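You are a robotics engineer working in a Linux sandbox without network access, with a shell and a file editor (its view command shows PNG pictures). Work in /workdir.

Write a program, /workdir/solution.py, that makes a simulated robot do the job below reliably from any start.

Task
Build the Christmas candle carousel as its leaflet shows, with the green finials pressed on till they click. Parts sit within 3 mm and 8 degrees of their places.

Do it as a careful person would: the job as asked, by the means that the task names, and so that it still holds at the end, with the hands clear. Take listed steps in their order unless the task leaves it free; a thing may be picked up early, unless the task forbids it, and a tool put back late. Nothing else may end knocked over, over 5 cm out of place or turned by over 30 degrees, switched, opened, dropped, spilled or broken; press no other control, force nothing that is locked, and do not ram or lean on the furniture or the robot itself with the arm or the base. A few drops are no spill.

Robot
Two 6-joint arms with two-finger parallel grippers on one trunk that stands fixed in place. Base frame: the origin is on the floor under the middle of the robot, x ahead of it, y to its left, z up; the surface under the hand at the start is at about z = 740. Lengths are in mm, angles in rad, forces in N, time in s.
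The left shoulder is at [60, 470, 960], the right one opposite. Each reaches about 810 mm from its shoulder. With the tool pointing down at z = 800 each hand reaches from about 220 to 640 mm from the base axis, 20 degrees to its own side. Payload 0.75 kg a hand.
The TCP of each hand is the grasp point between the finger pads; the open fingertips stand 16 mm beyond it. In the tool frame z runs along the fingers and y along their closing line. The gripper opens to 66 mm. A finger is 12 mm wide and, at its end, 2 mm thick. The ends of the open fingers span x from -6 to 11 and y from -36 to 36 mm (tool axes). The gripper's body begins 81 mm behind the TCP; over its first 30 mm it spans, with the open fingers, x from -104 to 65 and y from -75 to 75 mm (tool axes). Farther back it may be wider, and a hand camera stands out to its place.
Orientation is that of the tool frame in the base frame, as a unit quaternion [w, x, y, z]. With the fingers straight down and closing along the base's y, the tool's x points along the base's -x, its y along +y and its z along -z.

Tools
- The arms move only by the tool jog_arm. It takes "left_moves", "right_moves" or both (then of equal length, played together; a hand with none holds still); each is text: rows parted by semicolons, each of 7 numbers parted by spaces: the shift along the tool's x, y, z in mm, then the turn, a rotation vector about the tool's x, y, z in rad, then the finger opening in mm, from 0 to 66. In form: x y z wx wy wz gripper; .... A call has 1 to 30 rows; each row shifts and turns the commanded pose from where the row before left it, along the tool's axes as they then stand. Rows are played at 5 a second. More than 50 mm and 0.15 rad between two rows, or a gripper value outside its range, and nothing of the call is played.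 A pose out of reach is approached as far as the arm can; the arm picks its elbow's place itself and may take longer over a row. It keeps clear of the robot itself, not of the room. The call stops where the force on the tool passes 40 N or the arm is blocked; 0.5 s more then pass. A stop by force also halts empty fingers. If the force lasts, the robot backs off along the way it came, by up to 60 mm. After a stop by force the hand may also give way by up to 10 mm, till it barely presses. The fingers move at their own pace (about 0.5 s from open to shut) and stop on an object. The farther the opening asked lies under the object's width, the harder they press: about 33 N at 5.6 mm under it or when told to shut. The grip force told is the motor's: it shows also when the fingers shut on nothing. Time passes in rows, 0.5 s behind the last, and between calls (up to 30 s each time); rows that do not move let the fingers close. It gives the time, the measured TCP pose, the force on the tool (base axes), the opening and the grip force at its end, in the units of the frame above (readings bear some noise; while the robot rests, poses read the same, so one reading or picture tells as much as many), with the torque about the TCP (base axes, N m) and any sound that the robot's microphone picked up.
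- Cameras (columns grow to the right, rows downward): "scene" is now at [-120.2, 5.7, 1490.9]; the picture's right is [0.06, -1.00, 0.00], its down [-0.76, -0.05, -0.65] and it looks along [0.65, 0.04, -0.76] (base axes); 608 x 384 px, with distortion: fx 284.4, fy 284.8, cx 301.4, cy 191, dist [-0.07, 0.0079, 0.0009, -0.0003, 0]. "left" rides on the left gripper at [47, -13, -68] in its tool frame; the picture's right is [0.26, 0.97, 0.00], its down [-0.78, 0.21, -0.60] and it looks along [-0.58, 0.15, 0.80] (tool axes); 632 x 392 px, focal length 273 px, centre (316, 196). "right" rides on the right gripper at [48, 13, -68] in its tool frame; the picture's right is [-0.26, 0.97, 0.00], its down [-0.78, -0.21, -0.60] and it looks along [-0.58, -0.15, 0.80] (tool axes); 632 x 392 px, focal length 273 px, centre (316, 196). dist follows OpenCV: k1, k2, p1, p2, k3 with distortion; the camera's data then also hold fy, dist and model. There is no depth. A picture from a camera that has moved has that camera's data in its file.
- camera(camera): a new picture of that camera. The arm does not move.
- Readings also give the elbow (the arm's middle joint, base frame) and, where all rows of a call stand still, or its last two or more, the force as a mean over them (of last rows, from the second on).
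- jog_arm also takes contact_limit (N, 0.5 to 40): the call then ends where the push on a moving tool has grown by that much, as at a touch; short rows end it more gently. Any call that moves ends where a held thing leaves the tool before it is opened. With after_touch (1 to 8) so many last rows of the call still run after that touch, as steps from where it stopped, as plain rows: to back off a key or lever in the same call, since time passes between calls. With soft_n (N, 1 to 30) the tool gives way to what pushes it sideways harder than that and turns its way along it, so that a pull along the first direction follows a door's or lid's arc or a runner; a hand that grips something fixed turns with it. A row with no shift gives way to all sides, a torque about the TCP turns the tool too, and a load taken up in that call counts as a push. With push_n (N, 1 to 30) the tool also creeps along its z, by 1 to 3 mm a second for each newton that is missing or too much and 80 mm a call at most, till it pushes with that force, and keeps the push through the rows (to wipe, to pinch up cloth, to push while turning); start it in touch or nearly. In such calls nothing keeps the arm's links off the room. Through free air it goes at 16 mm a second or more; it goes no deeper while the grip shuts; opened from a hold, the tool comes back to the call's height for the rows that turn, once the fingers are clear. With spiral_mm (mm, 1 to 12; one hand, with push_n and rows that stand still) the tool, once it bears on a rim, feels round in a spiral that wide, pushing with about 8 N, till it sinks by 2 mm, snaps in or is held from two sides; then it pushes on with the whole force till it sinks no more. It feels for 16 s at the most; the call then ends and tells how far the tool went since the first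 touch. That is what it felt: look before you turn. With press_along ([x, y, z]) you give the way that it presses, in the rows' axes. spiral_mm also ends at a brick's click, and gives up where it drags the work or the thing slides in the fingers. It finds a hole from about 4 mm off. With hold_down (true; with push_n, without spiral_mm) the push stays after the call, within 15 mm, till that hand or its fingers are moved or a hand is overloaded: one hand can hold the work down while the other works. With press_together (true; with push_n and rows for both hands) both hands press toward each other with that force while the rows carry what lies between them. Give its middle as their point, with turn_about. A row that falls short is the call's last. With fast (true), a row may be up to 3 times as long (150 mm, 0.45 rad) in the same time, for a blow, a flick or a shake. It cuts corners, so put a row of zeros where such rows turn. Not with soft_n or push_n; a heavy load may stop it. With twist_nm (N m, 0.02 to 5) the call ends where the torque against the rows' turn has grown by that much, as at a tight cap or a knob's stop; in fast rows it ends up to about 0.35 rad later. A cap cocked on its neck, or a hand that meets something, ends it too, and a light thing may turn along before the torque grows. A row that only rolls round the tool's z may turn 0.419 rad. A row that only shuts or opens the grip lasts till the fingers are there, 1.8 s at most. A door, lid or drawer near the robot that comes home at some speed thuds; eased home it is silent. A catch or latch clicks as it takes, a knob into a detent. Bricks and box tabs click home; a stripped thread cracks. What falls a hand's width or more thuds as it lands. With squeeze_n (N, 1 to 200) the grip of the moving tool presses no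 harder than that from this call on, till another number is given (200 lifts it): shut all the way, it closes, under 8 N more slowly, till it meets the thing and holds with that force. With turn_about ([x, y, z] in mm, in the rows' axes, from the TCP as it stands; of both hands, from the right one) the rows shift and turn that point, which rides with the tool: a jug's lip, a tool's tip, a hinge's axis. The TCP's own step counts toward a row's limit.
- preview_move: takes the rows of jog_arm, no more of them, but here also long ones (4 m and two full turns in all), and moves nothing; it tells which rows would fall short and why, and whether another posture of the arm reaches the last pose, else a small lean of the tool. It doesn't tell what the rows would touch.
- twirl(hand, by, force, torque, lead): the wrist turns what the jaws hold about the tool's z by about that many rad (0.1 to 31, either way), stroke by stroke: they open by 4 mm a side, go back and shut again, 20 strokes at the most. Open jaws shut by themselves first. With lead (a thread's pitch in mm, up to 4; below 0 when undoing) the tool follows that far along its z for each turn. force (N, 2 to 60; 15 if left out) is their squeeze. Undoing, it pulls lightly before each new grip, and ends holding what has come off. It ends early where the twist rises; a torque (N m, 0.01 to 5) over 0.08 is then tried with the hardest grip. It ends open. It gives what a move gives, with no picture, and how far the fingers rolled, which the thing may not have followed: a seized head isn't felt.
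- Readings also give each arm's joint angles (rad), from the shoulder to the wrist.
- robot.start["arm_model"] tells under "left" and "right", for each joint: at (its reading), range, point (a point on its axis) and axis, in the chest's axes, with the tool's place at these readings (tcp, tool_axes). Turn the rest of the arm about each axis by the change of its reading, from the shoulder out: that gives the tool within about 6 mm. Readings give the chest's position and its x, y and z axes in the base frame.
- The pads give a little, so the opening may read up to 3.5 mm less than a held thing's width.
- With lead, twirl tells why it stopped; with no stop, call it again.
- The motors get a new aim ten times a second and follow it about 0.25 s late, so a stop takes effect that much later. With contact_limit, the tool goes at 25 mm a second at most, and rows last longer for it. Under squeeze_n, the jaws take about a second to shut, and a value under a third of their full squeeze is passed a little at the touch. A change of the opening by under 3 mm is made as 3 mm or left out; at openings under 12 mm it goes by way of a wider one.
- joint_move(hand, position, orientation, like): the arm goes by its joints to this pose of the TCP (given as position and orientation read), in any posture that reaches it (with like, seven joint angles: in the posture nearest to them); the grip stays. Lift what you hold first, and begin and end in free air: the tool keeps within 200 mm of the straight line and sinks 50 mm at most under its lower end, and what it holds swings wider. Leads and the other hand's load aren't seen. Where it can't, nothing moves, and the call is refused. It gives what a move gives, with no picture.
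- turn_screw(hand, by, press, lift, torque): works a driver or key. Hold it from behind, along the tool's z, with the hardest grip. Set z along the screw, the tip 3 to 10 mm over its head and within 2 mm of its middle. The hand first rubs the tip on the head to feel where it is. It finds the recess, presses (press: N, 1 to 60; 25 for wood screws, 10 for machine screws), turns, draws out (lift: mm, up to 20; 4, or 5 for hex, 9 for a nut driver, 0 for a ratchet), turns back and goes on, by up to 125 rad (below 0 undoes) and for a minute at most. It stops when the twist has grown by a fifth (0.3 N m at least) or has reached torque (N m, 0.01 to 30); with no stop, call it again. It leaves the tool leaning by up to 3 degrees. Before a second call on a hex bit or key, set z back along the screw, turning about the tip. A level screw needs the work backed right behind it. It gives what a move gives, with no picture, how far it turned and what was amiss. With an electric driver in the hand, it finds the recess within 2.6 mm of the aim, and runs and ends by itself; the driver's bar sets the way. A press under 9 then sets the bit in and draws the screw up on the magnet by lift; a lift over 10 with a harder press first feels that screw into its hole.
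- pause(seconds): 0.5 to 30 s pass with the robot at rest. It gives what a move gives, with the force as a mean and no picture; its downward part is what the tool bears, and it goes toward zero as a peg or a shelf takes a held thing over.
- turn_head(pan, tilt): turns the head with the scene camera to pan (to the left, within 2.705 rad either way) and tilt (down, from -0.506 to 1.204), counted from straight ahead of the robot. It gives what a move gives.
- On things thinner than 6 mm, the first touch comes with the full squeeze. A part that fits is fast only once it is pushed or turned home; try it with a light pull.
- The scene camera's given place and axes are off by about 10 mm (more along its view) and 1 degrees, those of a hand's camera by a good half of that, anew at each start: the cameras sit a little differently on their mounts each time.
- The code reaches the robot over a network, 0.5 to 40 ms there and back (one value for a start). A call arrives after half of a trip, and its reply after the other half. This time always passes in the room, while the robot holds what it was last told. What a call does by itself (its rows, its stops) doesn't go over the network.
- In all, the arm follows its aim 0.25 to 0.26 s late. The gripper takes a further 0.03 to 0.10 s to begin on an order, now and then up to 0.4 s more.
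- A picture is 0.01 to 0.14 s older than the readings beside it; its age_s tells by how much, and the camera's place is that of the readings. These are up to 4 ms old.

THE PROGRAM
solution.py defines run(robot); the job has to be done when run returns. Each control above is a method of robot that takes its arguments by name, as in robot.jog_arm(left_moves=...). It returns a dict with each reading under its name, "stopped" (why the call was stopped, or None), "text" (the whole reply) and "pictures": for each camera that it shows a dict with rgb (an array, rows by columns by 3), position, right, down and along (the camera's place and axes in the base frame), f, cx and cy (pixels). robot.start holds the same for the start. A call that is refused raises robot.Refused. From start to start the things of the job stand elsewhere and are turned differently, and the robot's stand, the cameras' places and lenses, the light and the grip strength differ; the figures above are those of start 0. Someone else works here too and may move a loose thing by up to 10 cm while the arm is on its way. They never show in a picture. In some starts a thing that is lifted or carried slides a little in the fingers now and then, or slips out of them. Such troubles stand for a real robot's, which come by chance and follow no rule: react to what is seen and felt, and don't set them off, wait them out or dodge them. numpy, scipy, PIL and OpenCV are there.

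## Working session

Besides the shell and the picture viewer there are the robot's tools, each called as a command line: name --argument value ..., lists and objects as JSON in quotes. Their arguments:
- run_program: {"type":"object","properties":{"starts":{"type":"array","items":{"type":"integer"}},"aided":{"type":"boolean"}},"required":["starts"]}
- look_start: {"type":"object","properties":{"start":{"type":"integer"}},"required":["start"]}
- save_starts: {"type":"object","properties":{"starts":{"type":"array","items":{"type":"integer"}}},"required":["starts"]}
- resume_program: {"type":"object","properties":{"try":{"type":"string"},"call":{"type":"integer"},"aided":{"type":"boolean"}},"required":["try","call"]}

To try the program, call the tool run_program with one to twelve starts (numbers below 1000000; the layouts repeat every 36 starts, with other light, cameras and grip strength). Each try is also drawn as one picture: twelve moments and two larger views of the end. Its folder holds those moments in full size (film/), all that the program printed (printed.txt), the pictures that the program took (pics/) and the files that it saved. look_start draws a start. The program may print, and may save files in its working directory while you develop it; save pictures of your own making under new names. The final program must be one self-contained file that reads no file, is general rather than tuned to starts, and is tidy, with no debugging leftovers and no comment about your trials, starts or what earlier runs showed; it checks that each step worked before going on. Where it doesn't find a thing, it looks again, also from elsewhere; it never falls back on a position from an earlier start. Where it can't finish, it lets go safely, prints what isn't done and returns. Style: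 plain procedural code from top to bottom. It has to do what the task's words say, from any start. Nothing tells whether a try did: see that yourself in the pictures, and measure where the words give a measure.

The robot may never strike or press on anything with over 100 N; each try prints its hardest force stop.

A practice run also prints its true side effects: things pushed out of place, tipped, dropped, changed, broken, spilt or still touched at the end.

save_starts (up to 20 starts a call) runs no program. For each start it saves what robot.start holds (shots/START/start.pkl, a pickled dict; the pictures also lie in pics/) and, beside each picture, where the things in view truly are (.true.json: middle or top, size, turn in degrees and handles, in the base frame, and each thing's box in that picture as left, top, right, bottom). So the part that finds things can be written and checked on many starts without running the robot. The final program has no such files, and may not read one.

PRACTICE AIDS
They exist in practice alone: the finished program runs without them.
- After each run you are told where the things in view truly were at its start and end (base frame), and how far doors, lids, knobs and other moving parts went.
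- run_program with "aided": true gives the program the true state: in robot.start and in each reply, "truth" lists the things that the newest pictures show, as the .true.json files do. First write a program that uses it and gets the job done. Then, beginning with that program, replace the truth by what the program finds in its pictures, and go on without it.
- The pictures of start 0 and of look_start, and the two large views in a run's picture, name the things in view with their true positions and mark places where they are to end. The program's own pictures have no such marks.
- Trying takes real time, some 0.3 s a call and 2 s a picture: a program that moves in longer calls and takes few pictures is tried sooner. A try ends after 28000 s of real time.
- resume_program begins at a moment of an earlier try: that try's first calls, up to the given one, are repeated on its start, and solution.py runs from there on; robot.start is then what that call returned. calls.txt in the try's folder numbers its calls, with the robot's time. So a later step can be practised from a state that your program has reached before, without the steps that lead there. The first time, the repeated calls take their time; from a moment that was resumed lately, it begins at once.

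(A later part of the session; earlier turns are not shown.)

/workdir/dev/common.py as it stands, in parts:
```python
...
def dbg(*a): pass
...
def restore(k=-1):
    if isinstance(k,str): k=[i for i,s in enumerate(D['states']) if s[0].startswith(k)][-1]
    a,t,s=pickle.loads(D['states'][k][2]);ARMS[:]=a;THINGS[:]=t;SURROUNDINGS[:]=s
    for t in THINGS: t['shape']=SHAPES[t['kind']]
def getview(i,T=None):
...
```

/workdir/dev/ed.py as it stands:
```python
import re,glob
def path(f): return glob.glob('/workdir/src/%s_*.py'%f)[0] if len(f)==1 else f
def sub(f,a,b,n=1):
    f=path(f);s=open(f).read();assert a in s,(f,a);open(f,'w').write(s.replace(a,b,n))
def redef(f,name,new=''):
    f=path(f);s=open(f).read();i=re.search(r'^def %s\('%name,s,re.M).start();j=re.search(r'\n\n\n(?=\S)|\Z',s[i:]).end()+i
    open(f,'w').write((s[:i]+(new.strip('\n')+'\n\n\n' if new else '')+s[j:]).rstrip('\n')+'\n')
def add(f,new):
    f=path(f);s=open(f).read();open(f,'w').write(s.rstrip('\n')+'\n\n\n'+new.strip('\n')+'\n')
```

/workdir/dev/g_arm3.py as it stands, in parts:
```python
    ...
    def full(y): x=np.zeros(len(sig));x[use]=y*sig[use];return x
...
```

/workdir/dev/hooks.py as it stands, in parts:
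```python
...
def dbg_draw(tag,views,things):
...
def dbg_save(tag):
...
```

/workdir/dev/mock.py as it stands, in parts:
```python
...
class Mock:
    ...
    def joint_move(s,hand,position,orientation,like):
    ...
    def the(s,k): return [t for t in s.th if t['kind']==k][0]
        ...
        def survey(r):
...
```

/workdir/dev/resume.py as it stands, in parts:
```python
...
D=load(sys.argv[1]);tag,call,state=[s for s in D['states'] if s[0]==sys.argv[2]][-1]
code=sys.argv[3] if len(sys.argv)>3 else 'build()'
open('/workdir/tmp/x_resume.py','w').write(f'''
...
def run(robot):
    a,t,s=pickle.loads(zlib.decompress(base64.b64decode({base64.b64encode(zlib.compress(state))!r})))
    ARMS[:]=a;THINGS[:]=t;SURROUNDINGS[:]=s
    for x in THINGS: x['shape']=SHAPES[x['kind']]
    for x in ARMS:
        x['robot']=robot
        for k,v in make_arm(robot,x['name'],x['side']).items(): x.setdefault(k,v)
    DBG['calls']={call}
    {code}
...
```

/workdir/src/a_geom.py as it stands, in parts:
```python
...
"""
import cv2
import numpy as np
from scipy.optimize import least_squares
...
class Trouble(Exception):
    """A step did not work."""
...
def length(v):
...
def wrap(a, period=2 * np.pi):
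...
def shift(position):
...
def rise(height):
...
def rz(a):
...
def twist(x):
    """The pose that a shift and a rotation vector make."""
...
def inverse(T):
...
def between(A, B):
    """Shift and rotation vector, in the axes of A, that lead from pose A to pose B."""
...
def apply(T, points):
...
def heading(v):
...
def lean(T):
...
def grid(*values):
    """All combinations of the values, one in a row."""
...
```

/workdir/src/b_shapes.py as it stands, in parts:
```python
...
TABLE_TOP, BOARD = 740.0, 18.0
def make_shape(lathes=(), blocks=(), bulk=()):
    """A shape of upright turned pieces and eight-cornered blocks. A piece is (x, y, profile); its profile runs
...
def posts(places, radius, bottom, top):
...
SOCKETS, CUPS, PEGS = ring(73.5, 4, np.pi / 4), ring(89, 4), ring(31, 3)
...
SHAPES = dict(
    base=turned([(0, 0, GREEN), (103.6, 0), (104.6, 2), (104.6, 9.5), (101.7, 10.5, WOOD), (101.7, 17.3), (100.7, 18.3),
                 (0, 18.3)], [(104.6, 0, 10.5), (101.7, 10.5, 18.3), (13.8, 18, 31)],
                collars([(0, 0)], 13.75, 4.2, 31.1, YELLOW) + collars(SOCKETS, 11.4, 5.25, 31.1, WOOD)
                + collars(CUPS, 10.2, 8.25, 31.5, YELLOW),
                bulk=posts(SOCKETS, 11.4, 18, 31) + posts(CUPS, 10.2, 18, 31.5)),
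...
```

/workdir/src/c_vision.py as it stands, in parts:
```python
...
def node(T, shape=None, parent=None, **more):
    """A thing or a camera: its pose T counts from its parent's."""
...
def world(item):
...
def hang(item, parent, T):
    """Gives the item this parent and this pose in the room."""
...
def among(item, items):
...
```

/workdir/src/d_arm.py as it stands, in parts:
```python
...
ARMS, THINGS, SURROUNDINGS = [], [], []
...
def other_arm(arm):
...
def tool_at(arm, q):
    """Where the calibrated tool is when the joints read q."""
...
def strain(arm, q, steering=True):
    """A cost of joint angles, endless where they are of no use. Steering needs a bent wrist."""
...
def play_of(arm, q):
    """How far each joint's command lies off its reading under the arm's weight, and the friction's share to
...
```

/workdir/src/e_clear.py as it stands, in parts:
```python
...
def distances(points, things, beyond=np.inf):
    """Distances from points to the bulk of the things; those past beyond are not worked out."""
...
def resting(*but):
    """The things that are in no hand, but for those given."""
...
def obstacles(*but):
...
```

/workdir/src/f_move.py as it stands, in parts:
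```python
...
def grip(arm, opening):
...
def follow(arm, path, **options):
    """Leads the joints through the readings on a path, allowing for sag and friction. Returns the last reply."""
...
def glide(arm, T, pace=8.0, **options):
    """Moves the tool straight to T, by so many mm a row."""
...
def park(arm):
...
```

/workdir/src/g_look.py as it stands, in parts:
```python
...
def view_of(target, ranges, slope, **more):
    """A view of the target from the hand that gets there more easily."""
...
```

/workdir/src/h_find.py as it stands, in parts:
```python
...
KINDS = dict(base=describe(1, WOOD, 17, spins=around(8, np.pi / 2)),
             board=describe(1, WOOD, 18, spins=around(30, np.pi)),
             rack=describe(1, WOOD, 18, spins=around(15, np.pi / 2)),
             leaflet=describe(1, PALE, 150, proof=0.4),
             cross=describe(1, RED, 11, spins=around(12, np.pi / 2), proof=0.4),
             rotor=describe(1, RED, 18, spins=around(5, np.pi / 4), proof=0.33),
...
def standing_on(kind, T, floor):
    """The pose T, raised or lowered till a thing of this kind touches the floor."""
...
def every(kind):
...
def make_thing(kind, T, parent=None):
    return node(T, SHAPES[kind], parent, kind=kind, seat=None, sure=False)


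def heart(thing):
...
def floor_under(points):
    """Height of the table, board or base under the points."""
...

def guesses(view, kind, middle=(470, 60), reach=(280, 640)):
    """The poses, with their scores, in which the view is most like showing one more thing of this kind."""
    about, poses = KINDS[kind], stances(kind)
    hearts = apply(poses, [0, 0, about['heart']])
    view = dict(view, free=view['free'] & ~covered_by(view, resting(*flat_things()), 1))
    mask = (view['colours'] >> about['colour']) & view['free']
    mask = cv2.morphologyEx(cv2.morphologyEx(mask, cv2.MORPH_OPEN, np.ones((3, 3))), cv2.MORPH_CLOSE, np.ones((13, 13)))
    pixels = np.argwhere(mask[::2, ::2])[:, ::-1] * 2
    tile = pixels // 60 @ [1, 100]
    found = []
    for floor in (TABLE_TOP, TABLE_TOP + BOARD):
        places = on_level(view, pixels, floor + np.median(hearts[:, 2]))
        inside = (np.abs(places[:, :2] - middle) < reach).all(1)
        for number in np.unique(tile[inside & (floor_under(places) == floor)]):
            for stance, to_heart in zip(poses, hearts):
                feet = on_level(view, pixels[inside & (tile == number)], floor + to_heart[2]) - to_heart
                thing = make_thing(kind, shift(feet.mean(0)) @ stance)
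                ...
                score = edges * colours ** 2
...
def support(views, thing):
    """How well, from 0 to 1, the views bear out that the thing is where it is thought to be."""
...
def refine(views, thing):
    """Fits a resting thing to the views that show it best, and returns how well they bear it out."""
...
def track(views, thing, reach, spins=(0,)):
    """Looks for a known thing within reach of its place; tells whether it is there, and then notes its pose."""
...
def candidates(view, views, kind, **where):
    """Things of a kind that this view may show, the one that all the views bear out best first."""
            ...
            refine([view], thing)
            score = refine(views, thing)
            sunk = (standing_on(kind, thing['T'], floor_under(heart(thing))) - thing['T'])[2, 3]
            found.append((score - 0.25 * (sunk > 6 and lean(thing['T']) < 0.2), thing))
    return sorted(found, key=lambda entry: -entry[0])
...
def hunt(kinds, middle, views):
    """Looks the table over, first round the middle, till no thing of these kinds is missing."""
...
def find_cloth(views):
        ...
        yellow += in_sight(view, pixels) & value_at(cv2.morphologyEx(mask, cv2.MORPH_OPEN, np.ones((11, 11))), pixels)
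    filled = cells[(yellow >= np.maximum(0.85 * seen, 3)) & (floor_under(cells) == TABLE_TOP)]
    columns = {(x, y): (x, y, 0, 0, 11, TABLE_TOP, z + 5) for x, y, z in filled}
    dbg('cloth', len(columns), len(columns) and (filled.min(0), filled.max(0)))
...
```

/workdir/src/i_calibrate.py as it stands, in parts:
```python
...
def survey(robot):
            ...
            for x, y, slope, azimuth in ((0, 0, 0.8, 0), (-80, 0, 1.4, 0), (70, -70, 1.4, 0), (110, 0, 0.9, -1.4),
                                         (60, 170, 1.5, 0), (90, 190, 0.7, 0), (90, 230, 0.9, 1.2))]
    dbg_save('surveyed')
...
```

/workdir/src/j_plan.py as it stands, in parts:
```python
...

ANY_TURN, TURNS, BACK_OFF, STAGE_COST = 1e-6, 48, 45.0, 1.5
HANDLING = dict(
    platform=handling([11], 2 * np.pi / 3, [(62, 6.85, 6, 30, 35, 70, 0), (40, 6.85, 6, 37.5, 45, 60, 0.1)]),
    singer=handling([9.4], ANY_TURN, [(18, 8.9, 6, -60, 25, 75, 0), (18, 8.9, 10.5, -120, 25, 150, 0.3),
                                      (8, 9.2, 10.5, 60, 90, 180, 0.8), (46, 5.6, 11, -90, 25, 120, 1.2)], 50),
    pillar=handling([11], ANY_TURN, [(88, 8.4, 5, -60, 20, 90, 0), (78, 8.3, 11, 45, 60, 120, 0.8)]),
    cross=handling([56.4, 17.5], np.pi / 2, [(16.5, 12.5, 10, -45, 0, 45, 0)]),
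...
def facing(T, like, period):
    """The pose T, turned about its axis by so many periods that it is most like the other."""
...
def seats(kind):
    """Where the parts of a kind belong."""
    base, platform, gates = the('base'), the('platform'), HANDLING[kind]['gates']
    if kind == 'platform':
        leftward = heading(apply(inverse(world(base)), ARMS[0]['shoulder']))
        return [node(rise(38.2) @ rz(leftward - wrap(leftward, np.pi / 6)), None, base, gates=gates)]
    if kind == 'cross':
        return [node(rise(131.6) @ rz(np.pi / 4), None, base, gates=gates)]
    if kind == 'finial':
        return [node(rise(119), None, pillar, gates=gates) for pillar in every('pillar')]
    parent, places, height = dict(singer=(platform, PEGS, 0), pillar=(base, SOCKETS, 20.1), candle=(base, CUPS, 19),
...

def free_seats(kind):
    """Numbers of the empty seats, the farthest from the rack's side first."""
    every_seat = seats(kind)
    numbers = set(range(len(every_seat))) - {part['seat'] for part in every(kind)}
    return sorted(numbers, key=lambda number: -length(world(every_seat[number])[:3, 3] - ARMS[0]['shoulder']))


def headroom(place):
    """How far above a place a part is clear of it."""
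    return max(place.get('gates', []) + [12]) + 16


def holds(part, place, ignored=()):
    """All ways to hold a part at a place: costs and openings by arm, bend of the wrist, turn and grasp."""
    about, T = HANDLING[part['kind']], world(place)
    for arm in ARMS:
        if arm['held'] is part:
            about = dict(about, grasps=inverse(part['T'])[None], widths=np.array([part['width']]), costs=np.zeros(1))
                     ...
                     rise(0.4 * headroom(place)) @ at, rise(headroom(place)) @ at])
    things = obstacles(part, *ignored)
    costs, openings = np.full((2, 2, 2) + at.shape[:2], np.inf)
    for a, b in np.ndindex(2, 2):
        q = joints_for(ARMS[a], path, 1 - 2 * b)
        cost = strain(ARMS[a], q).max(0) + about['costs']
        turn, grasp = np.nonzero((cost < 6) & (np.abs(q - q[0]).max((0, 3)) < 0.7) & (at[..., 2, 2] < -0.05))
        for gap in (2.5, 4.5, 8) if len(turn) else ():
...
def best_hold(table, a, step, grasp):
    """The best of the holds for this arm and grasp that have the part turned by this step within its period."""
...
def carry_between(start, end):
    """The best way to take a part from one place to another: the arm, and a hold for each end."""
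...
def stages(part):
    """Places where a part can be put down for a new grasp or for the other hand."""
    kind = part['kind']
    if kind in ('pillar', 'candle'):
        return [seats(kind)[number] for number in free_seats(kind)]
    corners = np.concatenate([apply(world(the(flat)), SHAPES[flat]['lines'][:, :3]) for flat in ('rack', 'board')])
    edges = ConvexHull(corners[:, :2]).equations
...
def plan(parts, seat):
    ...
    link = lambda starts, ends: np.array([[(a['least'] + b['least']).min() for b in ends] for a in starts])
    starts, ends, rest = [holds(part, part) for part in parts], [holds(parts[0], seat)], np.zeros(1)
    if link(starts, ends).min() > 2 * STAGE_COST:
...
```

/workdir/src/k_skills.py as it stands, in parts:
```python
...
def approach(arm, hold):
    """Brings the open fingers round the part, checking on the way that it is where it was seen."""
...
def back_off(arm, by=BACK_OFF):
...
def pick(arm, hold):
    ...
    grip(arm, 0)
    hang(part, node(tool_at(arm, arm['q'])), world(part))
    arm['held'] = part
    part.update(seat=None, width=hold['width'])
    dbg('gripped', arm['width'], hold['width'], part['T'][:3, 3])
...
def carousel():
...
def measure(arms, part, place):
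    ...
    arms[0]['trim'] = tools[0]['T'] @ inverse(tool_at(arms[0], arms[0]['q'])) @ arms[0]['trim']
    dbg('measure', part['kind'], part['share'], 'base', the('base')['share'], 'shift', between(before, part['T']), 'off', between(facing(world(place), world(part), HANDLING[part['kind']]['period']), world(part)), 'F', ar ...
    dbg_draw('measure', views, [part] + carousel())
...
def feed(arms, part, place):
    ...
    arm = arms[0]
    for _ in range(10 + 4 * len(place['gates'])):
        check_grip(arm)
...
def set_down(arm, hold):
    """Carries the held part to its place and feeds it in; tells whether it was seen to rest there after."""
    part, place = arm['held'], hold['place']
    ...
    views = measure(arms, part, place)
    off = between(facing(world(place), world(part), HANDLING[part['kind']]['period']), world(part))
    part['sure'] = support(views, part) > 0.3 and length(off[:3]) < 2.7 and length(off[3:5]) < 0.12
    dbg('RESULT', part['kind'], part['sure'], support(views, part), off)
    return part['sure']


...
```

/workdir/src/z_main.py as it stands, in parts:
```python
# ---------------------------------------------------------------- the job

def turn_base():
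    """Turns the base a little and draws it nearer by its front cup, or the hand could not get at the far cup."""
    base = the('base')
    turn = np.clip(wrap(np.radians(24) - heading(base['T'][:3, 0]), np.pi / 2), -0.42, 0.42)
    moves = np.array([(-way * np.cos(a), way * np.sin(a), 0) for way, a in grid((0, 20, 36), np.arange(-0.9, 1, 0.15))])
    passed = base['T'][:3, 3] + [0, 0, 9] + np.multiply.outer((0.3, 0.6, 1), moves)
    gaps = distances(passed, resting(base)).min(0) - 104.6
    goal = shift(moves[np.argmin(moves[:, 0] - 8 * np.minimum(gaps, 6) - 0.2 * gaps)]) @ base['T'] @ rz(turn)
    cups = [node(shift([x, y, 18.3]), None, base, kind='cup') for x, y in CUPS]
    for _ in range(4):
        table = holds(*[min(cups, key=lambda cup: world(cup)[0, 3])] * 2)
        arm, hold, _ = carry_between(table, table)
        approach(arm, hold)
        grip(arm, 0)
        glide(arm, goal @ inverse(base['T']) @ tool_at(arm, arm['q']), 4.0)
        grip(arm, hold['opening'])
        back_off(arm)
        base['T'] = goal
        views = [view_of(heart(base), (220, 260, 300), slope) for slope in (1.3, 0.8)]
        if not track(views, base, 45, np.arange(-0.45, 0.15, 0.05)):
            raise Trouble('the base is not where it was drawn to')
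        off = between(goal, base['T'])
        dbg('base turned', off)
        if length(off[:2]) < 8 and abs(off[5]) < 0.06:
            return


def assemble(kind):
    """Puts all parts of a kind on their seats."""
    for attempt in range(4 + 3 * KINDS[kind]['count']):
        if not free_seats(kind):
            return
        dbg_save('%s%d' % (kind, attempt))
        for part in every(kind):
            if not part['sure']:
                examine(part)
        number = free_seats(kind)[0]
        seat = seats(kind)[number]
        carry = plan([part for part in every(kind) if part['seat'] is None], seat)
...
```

View /workdir/tmp/a.png

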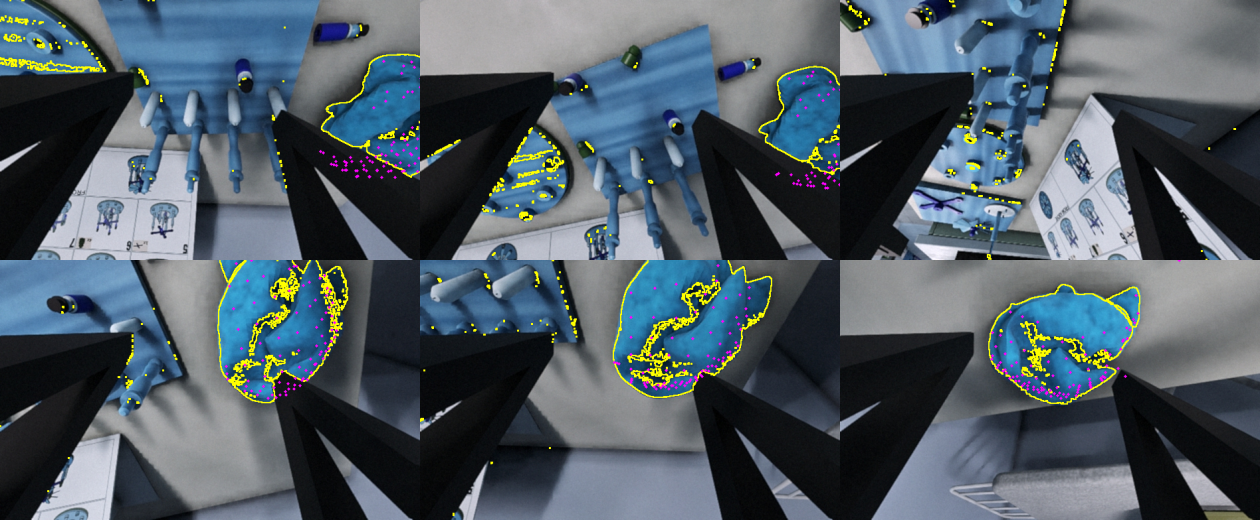

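```bash
cd /workdir && cat > tmp/e4.py <<'EOF'
import sys;sys.path.insert(0,'dev')
from ed import *
sub('h',"""    filled = cells[(yellow >= np.maximum(0.85 * seen, 3)) & (floor_under(cells) == TABLE_TOP)]
""","""    solid = (yellow >= np.maximum(0.8 * seen, 3)) & (floor_under(cells) == TABLE_TOP)
    filled = cells[np.minimum.accumulate(solid.reshape(-1, 10), 1).ravel()]
""")
sub('i',"(90, 190, 0.7, 0)","(90, 190, 0.4, 0)")
redef('f','swing','''
def swing(arm, q, halvings=2):
    """Turns all joints evenly to q; tells whether they went. What the robot refuses as one joint move goes in rows
    or in halves."""
    sag, friction = play_of(arm, q)
    if joint_move(arm, q + sag + np.sign(q - arm['q']) * friction):
        return True
    path = np.linspace(arm['q'], q, int(np.abs((q - arm['q']) * [3, 3, 2, 1, 1, 1]).max() / 0.08) + 3)
    if np.isinf(strain(arm, path)).any():
        return halvings and swing(arm, path.mean(0), halvings - 1) and swing(arm, q, halvings - 1)
    follow(arm, path[1:])
    if arm['command'] is None:
        raise Trouble('the %s arm was stopped on its way' % arm['name'])
    return np.abs(arm['q'] - q).max() < 0.05
''')
sub('h',"seat=None, sure=False","seated=False, sure=False")
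redef('h','examine','''
def forget(part):
    THINGS[:] = [thing for thing in THINGS if thing is not part]


def examine(part):
    """Looks closely at a part from two sides, and hunts for it if it is not there."""
    kind, middle = part['kind'], heart(part)
    views = [view_of(middle, (150, 190, 240, 300), 1.2, ignored=[part])]
    azimuth = heading(middle - world(views[0])[:3, 3]) + np.array([-1.4, 1.4])
    views.append(view_of(middle, (150, 190, 240, 300), 0.7, azimuth=azimuth, ignored=[part]))
    score = refine(views, part) if track(views, part, 15) else 0
    forget(part)
    for view in views if score < 0.72 or kind == 'finial' else []:
        for better, other in candidates(view, views, kind, middle=middle[:2], reach=35)[:1]:
            if better > score:
                score = better
                hang(part, None, other['T'])
    dbg('examine', kind, heart(part), np.degrees(lean(world(part))), score, 'moved', heart(part) - middle)
    dbg_draw('examine', views, [part])
    if score > KINDS[kind]['proof'] - 0.05:
        part['sure'] = True
        THINGS.append(part)
    hunt([kind], middle, views)
''')
# ---- planning
sub('j',"ANY_TURN, TURNS, BACK_OFF, STAGE_COST = 1e-6, 48, 45.0, 1.5\n","ANY_TURN, TURNS, BACK_OFF, STAGE_COST = 1e-6, 48, 45.0, 1.5\nFAILED_HOLDS = []\n")
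redef('j','free_seats','''
def free_seats(kind):
    """The empty seats, the farthest from the rack's side first."""
    taken = [world(part) for part in every(kind) if part['seated']]
    free = [seat for seat in seats(kind) if all(length((T - world(seat))[:3, 3]) > 12 for T in taken)]
    return sorted(free, key=lambda seat: -length(world(seat)[:3, 3] - ARMS[0]['shoulder']))


def offset(part, place):
    """Shift and tilt of a part from a place."""
    return between(facing(world(place), world(part), HANDLING[part['kind']]['period']), world(part))


def sits(part, place):
    off = offset(part, place)
    return length(off[:3]) < 2.7 and length(off[3:5]) < 0.12
''')
sub('j',"""    things = obstacles(part, *ignored)
""","""    things = obstacles(part, *ignored)
    tried = sum(1.5 * np.exp(-(((at - failed) * [2, 2, 2, 0.05]) ** 2).sum((2, 3))) for failed in FAILED_HOLDS)
""")
sub('j',"+ about['costs']\n","+ about['costs'] + tried + 0.3 * b\n")
sub('j',"""    if kind in ('pillar', 'candle'):
        return [seats(kind)[number] for number in free_seats(kind)]
""","""    if kind == 'platform':
        return [part['home']] if 'home' in part else []
    if kind == 'pillar' or kind == 'candle' and not free_seats('finial'):
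        cups = [dict(cup, T=cup['T'] @ rise(1.5 * (kind == 'pillar')), gates=HANDLING[kind]['gates'])
                for cup in seats('candle')]
        return [cup for cup in cups if distances(apply(world(cup), [0, 0, 35]), resting(part)) > 8]
""")
redef('j','plan','''
def link_costs(starts, ends):
    return np.array([[(start['least'] + end['least']).min() for end in ends] for start in starts])


def stage_holds(part, away_from, by):
    """The holds at all stages for a part that are this far from those things."""
    taken = np.array([world(thing)[:3, 3] for thing in away_from])
    return [holds(make_thing(part['kind'], None), place) for place in stages(part)
            if length(taken - world(place)[:3, 3]).min() > by]


def plan(parts, seat):
    """The next carry on the best way of one of the parts to the seat, or None if there is no way."""
    starts, ends, rest = [holds(part, part) for part in parts], [holds(parts[0], seat, parts)], np.zeros(1)
    if link_costs(starts, ends).min() > 2 * STAGE_COST:
        ends += stage_holds(min(starts, key=lambda start: start['least'].min())['part'], parts, 45)
        onward, rest = link_costs(ends, ends) + STAGE_COST, np.r_[0, np.full(len(ends) - 1, np.inf)]
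        for _ in range(3):
            rest = np.minimum(rest, (onward + rest).min(1))
    total = link_costs(starts, ends) + rest
    first, second = np.unravel_index(total.argmin(), total.shape)
    dbg('plan', parts[0]['kind'], 'total', total.min(1), 'direct', total[:, 0], 'pick', np.array([s['least'].min() for s in starts]), 'seat', ends[0]['least'].min((1, 2)))
    return carry_between(starts[first], ends[second]) if np.isfinite(total.min()) else None


def plan_aside(parts, away_from):
    """The easiest carry of one of the parts to a stage away from those things, or None."""
    starts = [holds(part, part) for part in parts]
    pairs = [(start, end) for start in starts for end in stage_holds(start['part'], away_from, 100)]
    costs = [link_costs([start], [end]).min() + lean(world(end['place'])) for start, end in pairs]
    return carry_between(*pairs[np.argmin(costs)]) if np.isfinite(min(costs, default=np.inf)) else None


def plan_clearing(part):
    """A carry that takes a loose neighbour out of the way to a part, or None if that is of no use."""
    gap = lambda other: length((heart(other) - heart(part))[:2])
    near = sorted((other for other in resting(part) if other['kind'] in ('pillar', 'candle', 'singer', 'finial')
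                   and not other['seated'] and gap(other) < 130), key=gap)[:6]
    groups = [group for count in range(4) for group in combinations(near, count)]
    group = min(groups, key=lambda group: holds(part, part, group)['least'].min() + 2 * len(group))
    dbg('clearing', [(other['kind'], heart(other).round()) for other in group])
    return plan_aside(group, [part])


def plan_held(arm, places):
    """A hold that puts the held part on one of the places, the earlier ones preferred."""
    a = int(arm is ARMS[1])
    tables = [holds(arm['held'], place) for place in places]
    costs = [table['least'][a, 0, 0] + STAGE_COST * (k > 0) for k, table in enumerate(tables)]
    if np.isinf(min(costs, default=np.inf)):
        raise Trouble('there is no place for the %s' % arm['held']['kind'])
    return best_hold(tables[np.argmin(costs)], a, 0, 0)
''')
sub('j',"holds(parts[0], seat, parts)","holds(nearest, seat)")
sub('j',"    starts, ends, rest = [holds(part, part) for part in parts]","    nearest = min(parts, key=lambda part: length((world(part) - world(seat))[:3, 3]))\n    starts, ends, rest = [holds(part, part) for part in parts]")
sub('a',"import cv2\n","from itertools import combinations\n\nimport cv2\n")
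# ---- skills
sub('k',"""    hang(part, node(tool_at(arm, arm['q'])), world(part))
""","""    part.setdefault('home', node(world(part), gates=HANDLING[part['kind']]['gates']))
    hang(part, node(tool_at(arm, arm['q'])), world(part))
""")
sub('k',"seat=None, width","seated=False, width")
sub('k',"range(10 + 4 * len(place['gates']))","range(8 + 10 * len(place['gates']))")
sub('k',"""    off = between(facing(world(place), world(part), HANDLING[part['kind']]['period']), world(part))
    part['sure'] = support(views, part) > 0.3 and length(off[:3]) < 2.7 and length(off[3:5]) < 0.12
    dbg('RESULT', part['kind'], part['sure'], support(views, part), off)
    return part['sure']
""","""    part['sure'] = support(views, part) > 0.3 and sits(part, place)
    dbg('RESULT', part['kind'], part['sure'], support(views, part), offset(part, place))
    if not part['sure'] and place['gates']:
        raise Trouble('the %s does not sit right' % part['kind'])
""")
sub('k',"feeds it in; tells whether it was seen to rest there after.","feeds it in, and looks whether it rests there.")
sub('k',"between(facing(world(place), world(part), HANDLING[part['kind']]['period']), world(part))","offset(part, place)")
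open('src/z_main.py','w').write('''# ---------------------------------------------------------------- the job

STEPS = ('platform', 'singer', 'pillar', 'cross', 'finial', 'candle', 'rotor')


def find_base(reach, spins):
    """Looks for the base from above and from the side; returns the views."""
    base = the('base')
    views = [view_of(heart(base), (240, 280, 330, 400), slope, ignored=carousel()) for slope in (1.3, 0.7)]
    if not track(views, base, reach, spins):
        raise Trouble('the base is not to be found')
    return views


def turn_base():
    """Turns the base a little and draws it nearer by its front cup, or the hand could not get at the far cup."""
    base = the('base')
    if 'goal' not in base:
        turn = np.clip(wrap(np.radians(24) - heading(base['T'][:3, 0]), np.pi / 2), -0.42, 0.42)
        moves = np.array([(-way * np.cos(a), way * np.sin(a), 0) for way, a in grid((0, 20, 36), np.arange(-0.9, 1, 0.15))])
        passed = base['T'][:3, 3] + [0, 0, 9] + np.multiply.outer((0.3, 0.6, 1), moves)
        gaps = distances(passed, resting(base)).min(0) - 104.6
        base['goal'] = shift(moves[np.argmin(moves[:, 0] - 8 * np.minimum(gaps, 6) - 0.2 * gaps)]) @ base['T'] @ rz(turn)
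    cups = [node(shift([x, y, 18.3]), None, base, kind='cup') for x, y in CUPS]
    for _ in range(3):
        off = between(base['goal'], base['T'])
        dbg('base off', off)
        if length(off[:2]) < 9 and abs(off[5]) < 0.07:
            return
        table = holds(*[min(cups, key=lambda cup: world(cup)[0, 3])] * 2)
        arm, hold, _ = carry_between(table, table)
        approach(arm, hold)
        grip(arm, 0)
        aim = goal = base['goal'] @ inverse(base['T']) @ tool_at(arm, arm['q'])
        for _ in range(3):
            glide(arm, aim, 4.0)
            miss = between(tool_at(arm, arm['q']), goal)
            dbg('  turn miss', miss)
            aim = aim @ twist(np.r_[np.clip(0.6 * miss[:2], -3, 3), 0, np.clip(miss[3:], -0.15, 0.15)])
        grip(arm, hold['opening'] + 8)
        back_off(arm)
        base['T'] = base['goal']
        find_base(45, np.arange(-0.45, 0.2, 0.05))


def carry(arm, take, put):
    """Takes a part from one place to another. A hold at which this fails is shunned from then on."""
    FAILED_HOLDS.append(take['tool'])
    pick(arm, take)
    FAILED_HOLDS[-1] = put['tool']
    set_down(arm, put)
    FAILED_HOLDS.pop()


def loose_parts(kind):
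    """The parts of a kind that are yet to be set, all of them seen closely."""
    for _ in range(8):
        hunt([kind], heart(the('base')), [])
        doubtful = [part for part in every(kind) if not part['sure']]
        if not doubtful:
            return [part for part in every(kind) if not part['seated']]
        examine(doubtful[0])
    raise Trouble('a %s is not to be seen clearly' % kind)


def hemmed_in_finials():
    """The finials so near the base that the hands could not get at them once the pillars stand."""
    if all(distances(heart(finial), every('base')) > 90 for finial in every('finial')):
        return []
    finials = loose_parts('finial')
    SURROUNDINGS.append(node(the('base')['T'], make_shape(bulk=posts(SOCKETS, 13, 0, 165) + posts([(0, 0)], 60, 0, 165))))
    hemmed_in = [finial for finial in finials if holds(finial, finial, every('pillar'))['least'].min() > 3]
    SURROUNDINGS.pop()
    return [finial for finial in hemmed_in if distances(heart(finial), every('base')) < 90]


def advance(kind):
    """Makes one carry that brings a part of this kind nearer to its seat."""
    if kind == 'pillar' and len(free_seats(kind)) == 4:
        aside = plan_aside(hemmed_in_finials(), seats('pillar'))
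        if aside:
            return carry(*aside)
    parts, seat = loose_parts(kind), free_seats(kind)[0]
    chosen = plan(parts, seat) or next(filter(None, map(plan_clearing, parts)), None)
    if chosen is None:
        for part in parts:
            part['sure'] = False
        raise Trouble('there is no way to set a %s' % kind)
    arm, take, put = chosen
    carry(arm, take, put)
    take['place']['seated'] = put['place'] is seat


def inspect():
    """Looks whether the parts that were set still sit; tells whether all do."""
    views, intact = find_base(12, (0,)), True
    for part in [part for part in THINGS if part['seated']]:
        dbg('inspect', part['kind'], support(views, part))
        if support(views, part) < 0.3:
            examine(part)
            part['seated'] = among(part, THINGS) and any(sits(part, seat) for seat in seats(part['kind']))
            intact &= part['seated']
    return intact


def free_hands():
    """Puts down what a hand still holds, notes what it has lost, and draws both hands back."""
    for arm in ARMS:
        part = arm['held']
        if part is not None and arm['width'] < 4:
            fallen = tool_at(arm, arm['q']) @ part['T']
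            hang(part, None, standing_on(part['kind'], fallen, floor_under(fallen[:3, 3])))
            arm['held'] = None
        elif part is not None:
            glide(arm, rise(headroom(part['home'])) @ tool_at(arm, arm['q']), 4.0)
            park(other_arm(arm))
            set_down(arm, plan_held(arm, stages(part)))
    for arm in ARMS:
        park(arm)


def undone():
    return [kind for kind in STEPS if sum(part['seated'] for part in every(kind)) < KINDS[kind]['count']]


def build(robot):
    """Works through the leaflet's steps; after any trouble it frees the hands and looks the work over."""
    troubles, upset = 0, False
    for number in range(70):
        dbg_save('s%d' % number)
        try:
            if upset or not undone():
                free_hands()
                upset = False
                if inspect() and not undone():
                    return
            elif undone()[0] == 'platform':
                turn_base()
            if undone():
                advance(undone()[0])
        except (Trouble, robot.Refused) as trouble:
            dbg('TROUBLE', trouble)
            troubles, upset = troubles + 1, True
            if troubles > 4:
                raise


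def run(robot):
    survey(robot)
    dbg_save('found')
    build(robot)
    for arm in ARMS:
        park(arm)
''')
sub('dev/resume.py',"'build()'","'build(robot)'")
sub('dev/resume.py',"x['shape']=SHAPES[x['kind']]","x['shape']=SHAPES[x['kind']];x.setdefault('seated',x.get('seat') is not None)")
sub('dev/common.py',"for t in THINGS: t['shape']=SHAPES[t['kind']]","for t in THINGS: t['shape']=SHAPES[t['kind']];t.setdefault('seated',t.get('seat') is not None)")
EOF
python3 tmp/e4.py; export OMP_NUM_THREADS=1; for s in 5 16; do timeout 560 python3 dev/mock.py 20_$s fast 2>&1 | tail -3 & done; wait; grep -h 'TROUBLE\|clearing' runs/000_start{5,16}/log.txt
```

```text
Trouble: there is no way to set a finial
[c507 v161] END calls 507 robot s 541.00 real 126.56 cpu 125.46
Trouble: there is no way to set a finial
[c552 v167] END calls 552 robot s 611.20 real 163.98 cpu 162.69
[c451 v143] clearing []
[c451 v143] clearing []
[c451 v143] TROUBLE there is no way to set a finial
[c477 v149] clearing []
[c477 v149] clearing []
[c477 v149] TROUBLE there is no way to set a finial
[c502 v155] clearing []
[c502 v155] clearing []
[c502 v155] TROUBLE there is no way to set a finial
[c527 v161] clearing []
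[c527 v161] clearing []
[c527 v161] TROUBLE there is no way to set a finial
[c552 v167] clearing []
[c552 v167] clearing []
[c552 v167] TROUBLE there is no way to set a finial
[c450 v145] clearing []
[c450 v145] TROUBLE there is no way to set a finial
[c465 v149] clearing []
[c465 v149] TROUBLE there is no way to set a finial
[c479 v153] clearing []
[c479 v153] TROUBLE there is no way to set a finial
[c493 v157] clearing []
[c493 v157] TROUBLE there is no way to set a finial
[c507 v161] clearing []
[c507 v161] TROUBLE there is no way to set a finial
```

```bash
cd /workdir && for s in 5 16; do ./lg 0_$s 'RESULT cross' | grep 'plan \|hold\|examine' | head -22; done
```

```text
[c364 v115] plan finial total [8.1 4.01 inf inf] direct [inf 4.01 inf inf] pick [1.94 1.56 inf inf] seat [0.42 0.44]
[c364 v115] hold finial left at [408. 215. 765.] lean 96 grasp 43 alpha 60 bent 1 open 32.60 cost 1.98
[c364 v115] hold finial left at [472. -12. 880.] lean 0 grasp 43 alpha 60 bent 1 open 32.60 cost 2.02
[c395 v125] plan finial total [8.04 inf inf] direct [inf inf inf] pick [1.94 inf inf] seat [0.42 0.21]
[c395 v125] hold finial left at [359. 394. 749.] lean 100 grasp 48 alpha 98 bent 1 open 25.60 cost 1.94
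[c395 v125] hold finial left at [340. 204. 768.] lean 99 grasp 48 alpha 98 bent 1 open 32.60 cost 1.45
[c420 v133] plan finial total [3.31 inf inf] direct [3.31 inf inf] pick [1.37 inf inf] seat [0.44 0.19]
[c420 v133] hold finial left at [340. 204. 767.] lean 99 grasp 43 alpha 60 bent 1 open 32.60 cost 1.52
[c420 v133] hold finial left at [376. -54. 880.] lean 0 grasp 43 alpha 60 bent 1 open 32.60 cost 1.79
[c451 v143] plan finial total [inf inf] direct [inf inf] pick [inf inf] seat [0.25 0.72]
[c468 v147] examine finial [455.6 377. 746.91] 103.29 0.88 moved [-0.1 -0.06 0.43]
[c477 v149] examine finial [468.24 139.05 746.61] 95.46 0.90 moved [0.03 0.04 0.02]
[c477 v149] plan finial total [inf inf] direct [inf inf] pick [inf inf] seat [0.25 0.72]
[c493 v153] examine finial [455.6 377.07 746.81] 103.15 0.88 moved [0. 0.06 -0.1]
[c502 v155] examine finial [468.23 139.06 746.6] 95.70 0.90 moved [-0.01 0.01 -0.01]
[c502 v155] plan finial total [inf inf] direct [inf inf] pick [inf inf] seat [0.25 0.73]
[c518 v159] examine finial [455.6 377.09 746.73] 103.20 0.88 moved [-0. 0.03 -0.08]
[c527 v161] examine finial [468.23 139.03 746.51] 95.53 0.90 moved [-0.01 -0.03 -0.08]
[c527 v161] plan finial total [inf inf] direct [inf inf] pick [inf inf] seat [0.25 0.73]
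[c543 v165] examine finial [455.6 377.09 746.76] 103.19 0.88 moved [-0. 0. 0.03]
[c552 v167] examine finial [468.25 139.07 746.59] 95.35 0.90 moved [0.02 0.04 0.07]
[c552 v167] plan finial total [inf inf] direct [inf inf] pick [inf inf] seat [0.25 0.73]
[c353 v115] plan finial total [3.49 2.87 inf inf] direct [3.49 2.87 inf inf] pick [1.41 1.2 inf 1.22] seat [0.83 1.19]
[c353 v115] hold finial left at [343. 360. 751.] lean 96 grasp 28 alpha 53 bent 1 open 32.60 cost 1.41
[c353 v115] hold finial left at [564. 28. 879.] lean 0 grasp 28 alpha 53 bent 1 open 32.60 cost 1.46
[c384 v125] plan finial total [3.26 inf 4.28] direct [3.26 inf 4.28] pick [1.41 inf 1.21] seat [0.57 0.39]
[c384 v125] hold finial left at [384. 217. 766.] lean 95 grasp 27 alpha 60 bent 1 open 32.60 cost 1.68
[c384 v125] hold finial left at [468. -14. 880.] lean 0 grasp 27 alpha 60 bent 1 open 32.60 cost 1.59
[c417 v135] plan finial total [inf 1.92] direct [inf 1.92] pick [inf 1.21] seat [0.37 3.11]
[c417 v135] hold finial left at [494. 177. 740.] lean 1 grasp 34 alpha 8 bent 1 open 25.60 cost 1.21
[c417 v135] hold finial left at [522. 123. 879.] lean 0 grasp 34 alpha 7 bent 1 open 32.60 cost 0.71
[c450 v145] plan finial total [inf] direct [inf] pick [inf] seat [0.22 0.69]
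[c465 v149] examine finial [381.11 345.21 749.03] 68.77 0.90 moved [-0.05 0.03 0.22]
[c465 v149] plan finial total [inf] direct [inf] pick [inf] seat [0.22 0.69]
[c479 v153] examine finial [381.14 345.23 749.01] 69.06 0.89 moved [0.03 0.02 -0.01]
[c479 v153] plan finial total [inf] direct [inf] pick [inf] seat [0.22 0.64]
[c493 v157] examine finial [381.14 345.21 749.] 68.96 0.90 moved [0.01 -0.02 -0.02]
[c493 v157] plan finial total [inf] direct [inf] pick [inf] seat [0.22 0.69]
[c507 v161] examine finial [381.12 345.25 749.09] 69.42 0.90 moved [-0.03 0.04 0.09]
[c507 v161] plan finial total [inf] direct [inf] pick [inf] seat [0.22 0.65]
```

```bash
cd /workdir && cat > tmp/e5.py <<'EOF'
import sys;sys.path.insert(0,'dev')
from ed import *
sub('h','def guesses(','''def sunk(thing):
    """How deep a thing seems to stick in the floor under it."""
    return (standing_on(thing['kind'], world(thing), floor_under(heart(thing))) - world(thing))[2, 3]


def guesses(''')
sub('h',"""            score = refine(views, thing)
            sunk = (standing_on(kind, thing['T'], floor_under(heart(thing))) - thing['T'])[2, 3]
            found.append((score - 0.25 * (sunk > 6 and""","""            found.append((refine(views, thing) - 0.25 * (sunk(thing) > 6 and""")
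sub('j',"""    things = obstacles(part, *ignored)
""","""    if place is part and lean(T) > 0.2:
        path = rise(np.clip(sunk(part), -1, 5)) @ path
    things = obstacles(part, *ignored)
""")
EOF
python3 tmp/e5.py; export OMP_NUM_THREADS=1; timeout 560 python3 dev/mock.py 20_5 fast 2>&1 | tail -3; ./lg 0_5 | grep 'plan fin\|hold fin\|TROUB' | head -20;  python3 build.py dev
```

```text
Trouble: there is no way to set a finial
[c552 v167] END calls 552 robot s 611.00 real 173.08 cpu 173.26
[c364 v115] plan finial total [8.03 3.33 inf inf] direct [inf 3.33 inf inf] pick [1.87 1.31 inf inf] seat [0.42 0.44]
[c364 v115] hold finial left at [408. 215. 765.] lean 96 grasp 28 alpha 52 bent 1 open 32.60 cost 1.55
[c364 v115] hold finial left at [472. -12. 880.] lean 0 grasp 28 alpha 52 bent 1 open 32.60 cost 1.78
[c394 v125] plan finial total [7.97 inf inf] direct [inf inf inf] pick [1.87 inf inf] seat [0.43 0.19]
[c394 v125] hold finial left at [359. 394. 749.] lean 100 grasp 48 alpha 98 bent 1 open 25.60 cost 1.87
[c394 v125] hold finial left at [340. 204. 768.] lean 99 grasp 48 alpha 98 bent 1 open 32.60 cost 1.45
[c420 v133] plan finial total [3.3 inf inf] direct [3.3 inf inf] pick [1.32 inf inf] seat [0.48 0.22]
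[c420 v133] hold finial left at [340. 204. 767.] lean 99 grasp 43 alpha 60 bent 1 open 32.60 cost 1.42
[c420 v133] hold finial left at [377. -55. 880.] lean 0 grasp 43 alpha 60 bent 1 open 32.60 cost 1.88
[c451 v143] plan finial total [inf inf] direct [inf inf] pick [inf inf] seat [0.25 0.73]
[c451 v143] TROUBLE there is no way to set a finial
[c477 v149] plan finial total [inf inf] direct [inf inf] pick [inf inf] seat [0.25 0.73]
[c477 v149] TROUBLE there is no way to set a finial
[c502 v155] plan finial total [inf inf] direct [inf inf] pick [inf inf] seat [0.25 0.74]
[c502 v155] TROUBLE there is no way to set a finial
[c527 v161] plan finial total [inf inf] direct [inf inf] pick [inf inf] seat [0.25 0.75]
[c527 v161] TROUBLE there is no way to set a finial
[c552 v167] plan finial total [inf inf] direct [inf inf] pick [inf inf] seat [0.25 0.74]
[c552 v167] TROUBLE there is no way to set a finial
1894 lines
```

run_program --starts '[0,5,16]'

```text
start 0: the program ran to its end; ended at 692 s after 616 calls; force stops 0; side effects: none; picture: runs/021_start0/film.png
truly, at the start (base frame, mm): turned pillar middle [554.0, 435.0, 811.0], turned -87.0 degrees; carousel candle middle [500.0, 432.0, 782.0], turned -87.0 degrees; turned pillar middle [557.0, 381.0, 811.0], turned -87.0 degrees; carousel candle middle [503.0, 378.0, 782.0], turned -87.0 degrees; turned pillar middle [560.0, 327.0, 811.0], turned -87.0 degrees; carousel candle middle [506.0, 324.0, 782.0], turned -87.0 degrees; turned pillar middle [564.0, 273.0, 811.0], turned -87.0 degrees; carousel candle middle [510.0, 270.0, 782.0], turned -87.0 degrees; carol singer middle [464.0, 386.0, 783.0], turned -158.0 degrees; carol singer middle [428.0, 491.0, 749.0], turned 1.0 degrees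; carol singer middle [382.0, 279.0, 783.0], turned -100.0 degrees; carousel platform middle [552.0, -131.0, 831.0], turned -95.0 degrees; red top cross middle [380.0, -135.0, 769.0], turned -95.0 degrees; wooden rotor middle [471.0, -308.0, 777.0], turned -90.0 degrees; green finial middle [316.0, 496.0, 748.0], turned 109.0 degrees; green finial middle [380.0, 248.0, 766.0], turned 85.0 degrees
truly, at the end (base frame, mm): turned pillar middle [519.0, 77.0, 827.0], turned -53.0 degrees; carousel candle middle [500.0, 432.0, 782.0], turned -87.0 degrees; turned pillar middle [423.0, 36.0, 827.0], turned -64.0 degrees; carousel candle middle [503.0, 378.0, 782.0], turned -87.0 degrees; turned pillar middle [478.0, 173.0, 827.0], turned -103.0 degrees; carousel candle middle [506.0, 324.0, 782.0], turned -87.0 degrees; turned pillar middle [382.0, 132.0, 827.0], turned -134.0 degrees; carousel candle middle [510.0, 270.0, 782.0], turned -87.0 degrees; carol singer middle [479.0, 118.0, 805.0], turned 16.0 degrees; carol singer middle [425.0, 123.0, 805.0], turned -59.0 degrees; carol singer middle [447.0, 74.0, 805.0], turned -139.0 degrees; carousel platform middle [450.0, 104.0, 846.0], turned -126.0 degrees; red top cross middle [451.0, 105.0, 884.0], turned -67.0 degrees; wooden rotor middle [471.0, -308.0, 777.0], turned -90.0 degrees; green finial middle [316.0, 496.0, 748.0], turned 109.0 degrees; green finial middle [382.0, 248.0, 766.0], turned 28.0 degrees
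<run_path>.Trouble: there is no free way for the left arm
[c616 v192] END calls 616 robot s 692.40 real 884.95 cpu 91.41

start 5: the program ran to its end; ended at 951 s after 746 calls; force stops 0; side effects: none; picture: runs/021_start5/film.png
truly, at the start (base frame, mm): turned pillar middle [486.0, 336.0, 811.0], turned -90.0 degrees; carousel candle middle [432.0, 336.0, 782.0], turned -90.0 degrees; turned pillar middle [486.0, 282.0, 811.0], turned -90.0 degrees; carousel candle middle [432.0, 282.0, 782.0], turned -90.0 degrees; turned pillar middle [486.0, 228.0, 811.0], turned -90.0 degrees; carousel candle middle [432.0, 228.0, 782.0], turned -90.0 degrees; turned pillar middle [486.0, 174.0, 811.0], turned -90.0 degrees; carousel candle middle [432.0, 174.0, 782.0], turned -90.0 degrees; carol singer middle [318.0, 230.0, 783.0], turned 84.0 degrees; carol singer middle [364.0, 267.0, 783.0], turned 60.0 degrees; carol singer middle [379.0, 158.0, 783.0], turned 18.0 degrees; carousel platform middle [497.0, -192.0, 831.0], turned -83.0 degrees; red top cross middle [302.0, -257.0, 769.0], turned -26.0 degrees; wooden rotor middle [523.0, -377.0, 776.0], turned 22.0 degrees; green finial middle [369.0, 388.0, 748.0], turned 88.0 degrees; green finial middle [453.0, 374.0, 748.0], turned 83.0 degrees
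truly, at the end (base frame, mm): turned pillar middle [370.0, -62.0, 827.0], turned -54.0 degrees; carousel candle middle [432.0, 336.0, 782.0], turned -90.0 degrees; turned pillar middle [434.0, 71.0, 827.0], turned -87.0 degrees; carousel candle middle [432.0, 282.0, 782.0], turned -90.0 degrees; turned pillar middle [336.0, 36.0, 826.0], turned -131.0 degrees; carousel candle middle [432.0, 228.0, 782.0], turned -90.0 degrees; turned pillar middle [468.0, -27.0, 826.0], turned 112.0 degrees; carousel candle middle [432.0, 174.0, 782.0], turned -90.0 degrees; carol singer middle [431.0, 15.0, 805.0], turned -110.0 degrees; carol singer middle [378.0, 24.0, 805.0], turned -13.0 degrees; carol singer middle [397.0, -26.0, 805.0], turned 90.0 degrees; carousel platform middle [402.0, 4.0, 846.0], turned -9.0 degrees; red top cross middle [402.0, 4.0, 884.0], turned -71.0 degrees; wooden rotor middle [523.0, -377.0, 776.0], turned 22.0 degrees; green finial middle [370.0, -62.0, 894.0], turned 42.0 degrees; green finial middle [453.0, 374.0, 748.0], turned 83.0 degrees
<run_path>.Trouble: there is no way to set a finial
[c746 v212] END calls 746 robot s 950.90 real 1183.72 cpu 161.12

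start 16: the program ran to its end; ended at 1006 s after 850 calls; force stops 0; side effects: none; picture: runs/021_start16/film.png
truly, at the start (base frame, mm): turned pillar middle [586.0, 386.0, 811.0], turned -90.0 degrees; carousel candle middle [532.0, 386.0, 782.0], turned -90.0 degrees; turned pillar middle [586.0, 332.0, 811.0], turned -90.0 degrees; carousel candle middle [532.0, 332.0, 782.0], turned -90.0 degrees; turned pillar middle [586.0, 278.0, 811.0], turned -90.0 degrees; carousel candle middle [532.0, 278.0, 782.0], turned -90.0 degrees; turned pillar middle [586.0, 224.0, 811.0], turned -90.0 degrees; carousel candle middle [532.0, 224.0, 782.0], turned -90.0 degrees; carol singer middle [431.0, 249.0, 783.0], turned 3.0 degrees; carol singer middle [478.0, 305.0, 783.0], turned -90.0 degrees; carol singer middle [444.0, 293.0, 783.0], turned -173.0 degrees; carousel platform middle [575.0, -159.0, 831.0], turned -87.0 degrees; red top cross middle [371.0, -199.0, 769.0], turned -110.0 degrees; wooden rotor middle [574.0, -313.0, 776.0], turned 180.0 degrees; green finial middle [351.0, 371.0, 748.0], turned 127.0 degrees; green finial middle [401.0, 220.0, 766.0], turned 74.0 degrees
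truly, at the end (base frame, mm): turned pillar middle [527.0, 120.0, 827.0], turned -102.0 degrees; turned pillar middle [434.0, 86.0, 827.0], turned -119.0 degrees; carousel candle middle [532.0, 332.0, 782.0], turned -90.0 degrees; turned pillar middle [475.0, -17.0, 827.0], turned -119.0 degrees; carousel candle middle [532.0, 278.0, 782.0], turned -90.0 degrees; turned pillar middle [570.0, 25.0, 827.0], turned 138.0 degrees; carousel candle middle [532.0, 224.0, 782.0], turned -90.0 degrees; carol singer middle [495.0, 22.0, 805.0], turned -50.0 degrees; carol singer middle [478.0, 72.0, 805.0], turned -165.0 degrees; carol singer middle [530.0, 63.0, 805.0], turned 12.0 degrees; carousel platform middle [501.0, 52.0, 846.0], turned -11.0 degrees; red top cross middle [501.0, 51.0, 885.0], turned 26.0 degrees; wooden rotor middle [574.0, -313.0, 776.0], turned 180.0 degrees; green finial middle [507.0, -86.0, 748.0], turned 101.0 degrees; green finial middle [570.0, 26.0, 894.0], turned -134.0 degrees; green finial middle [386.0, 344.0, 748.0], turned -150.0 degrees
<run_path>.Trouble: the finial does not sit right
[c850 v250] END calls 850 robot s 1005.80 real 1430.89 cpu 115.46
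```

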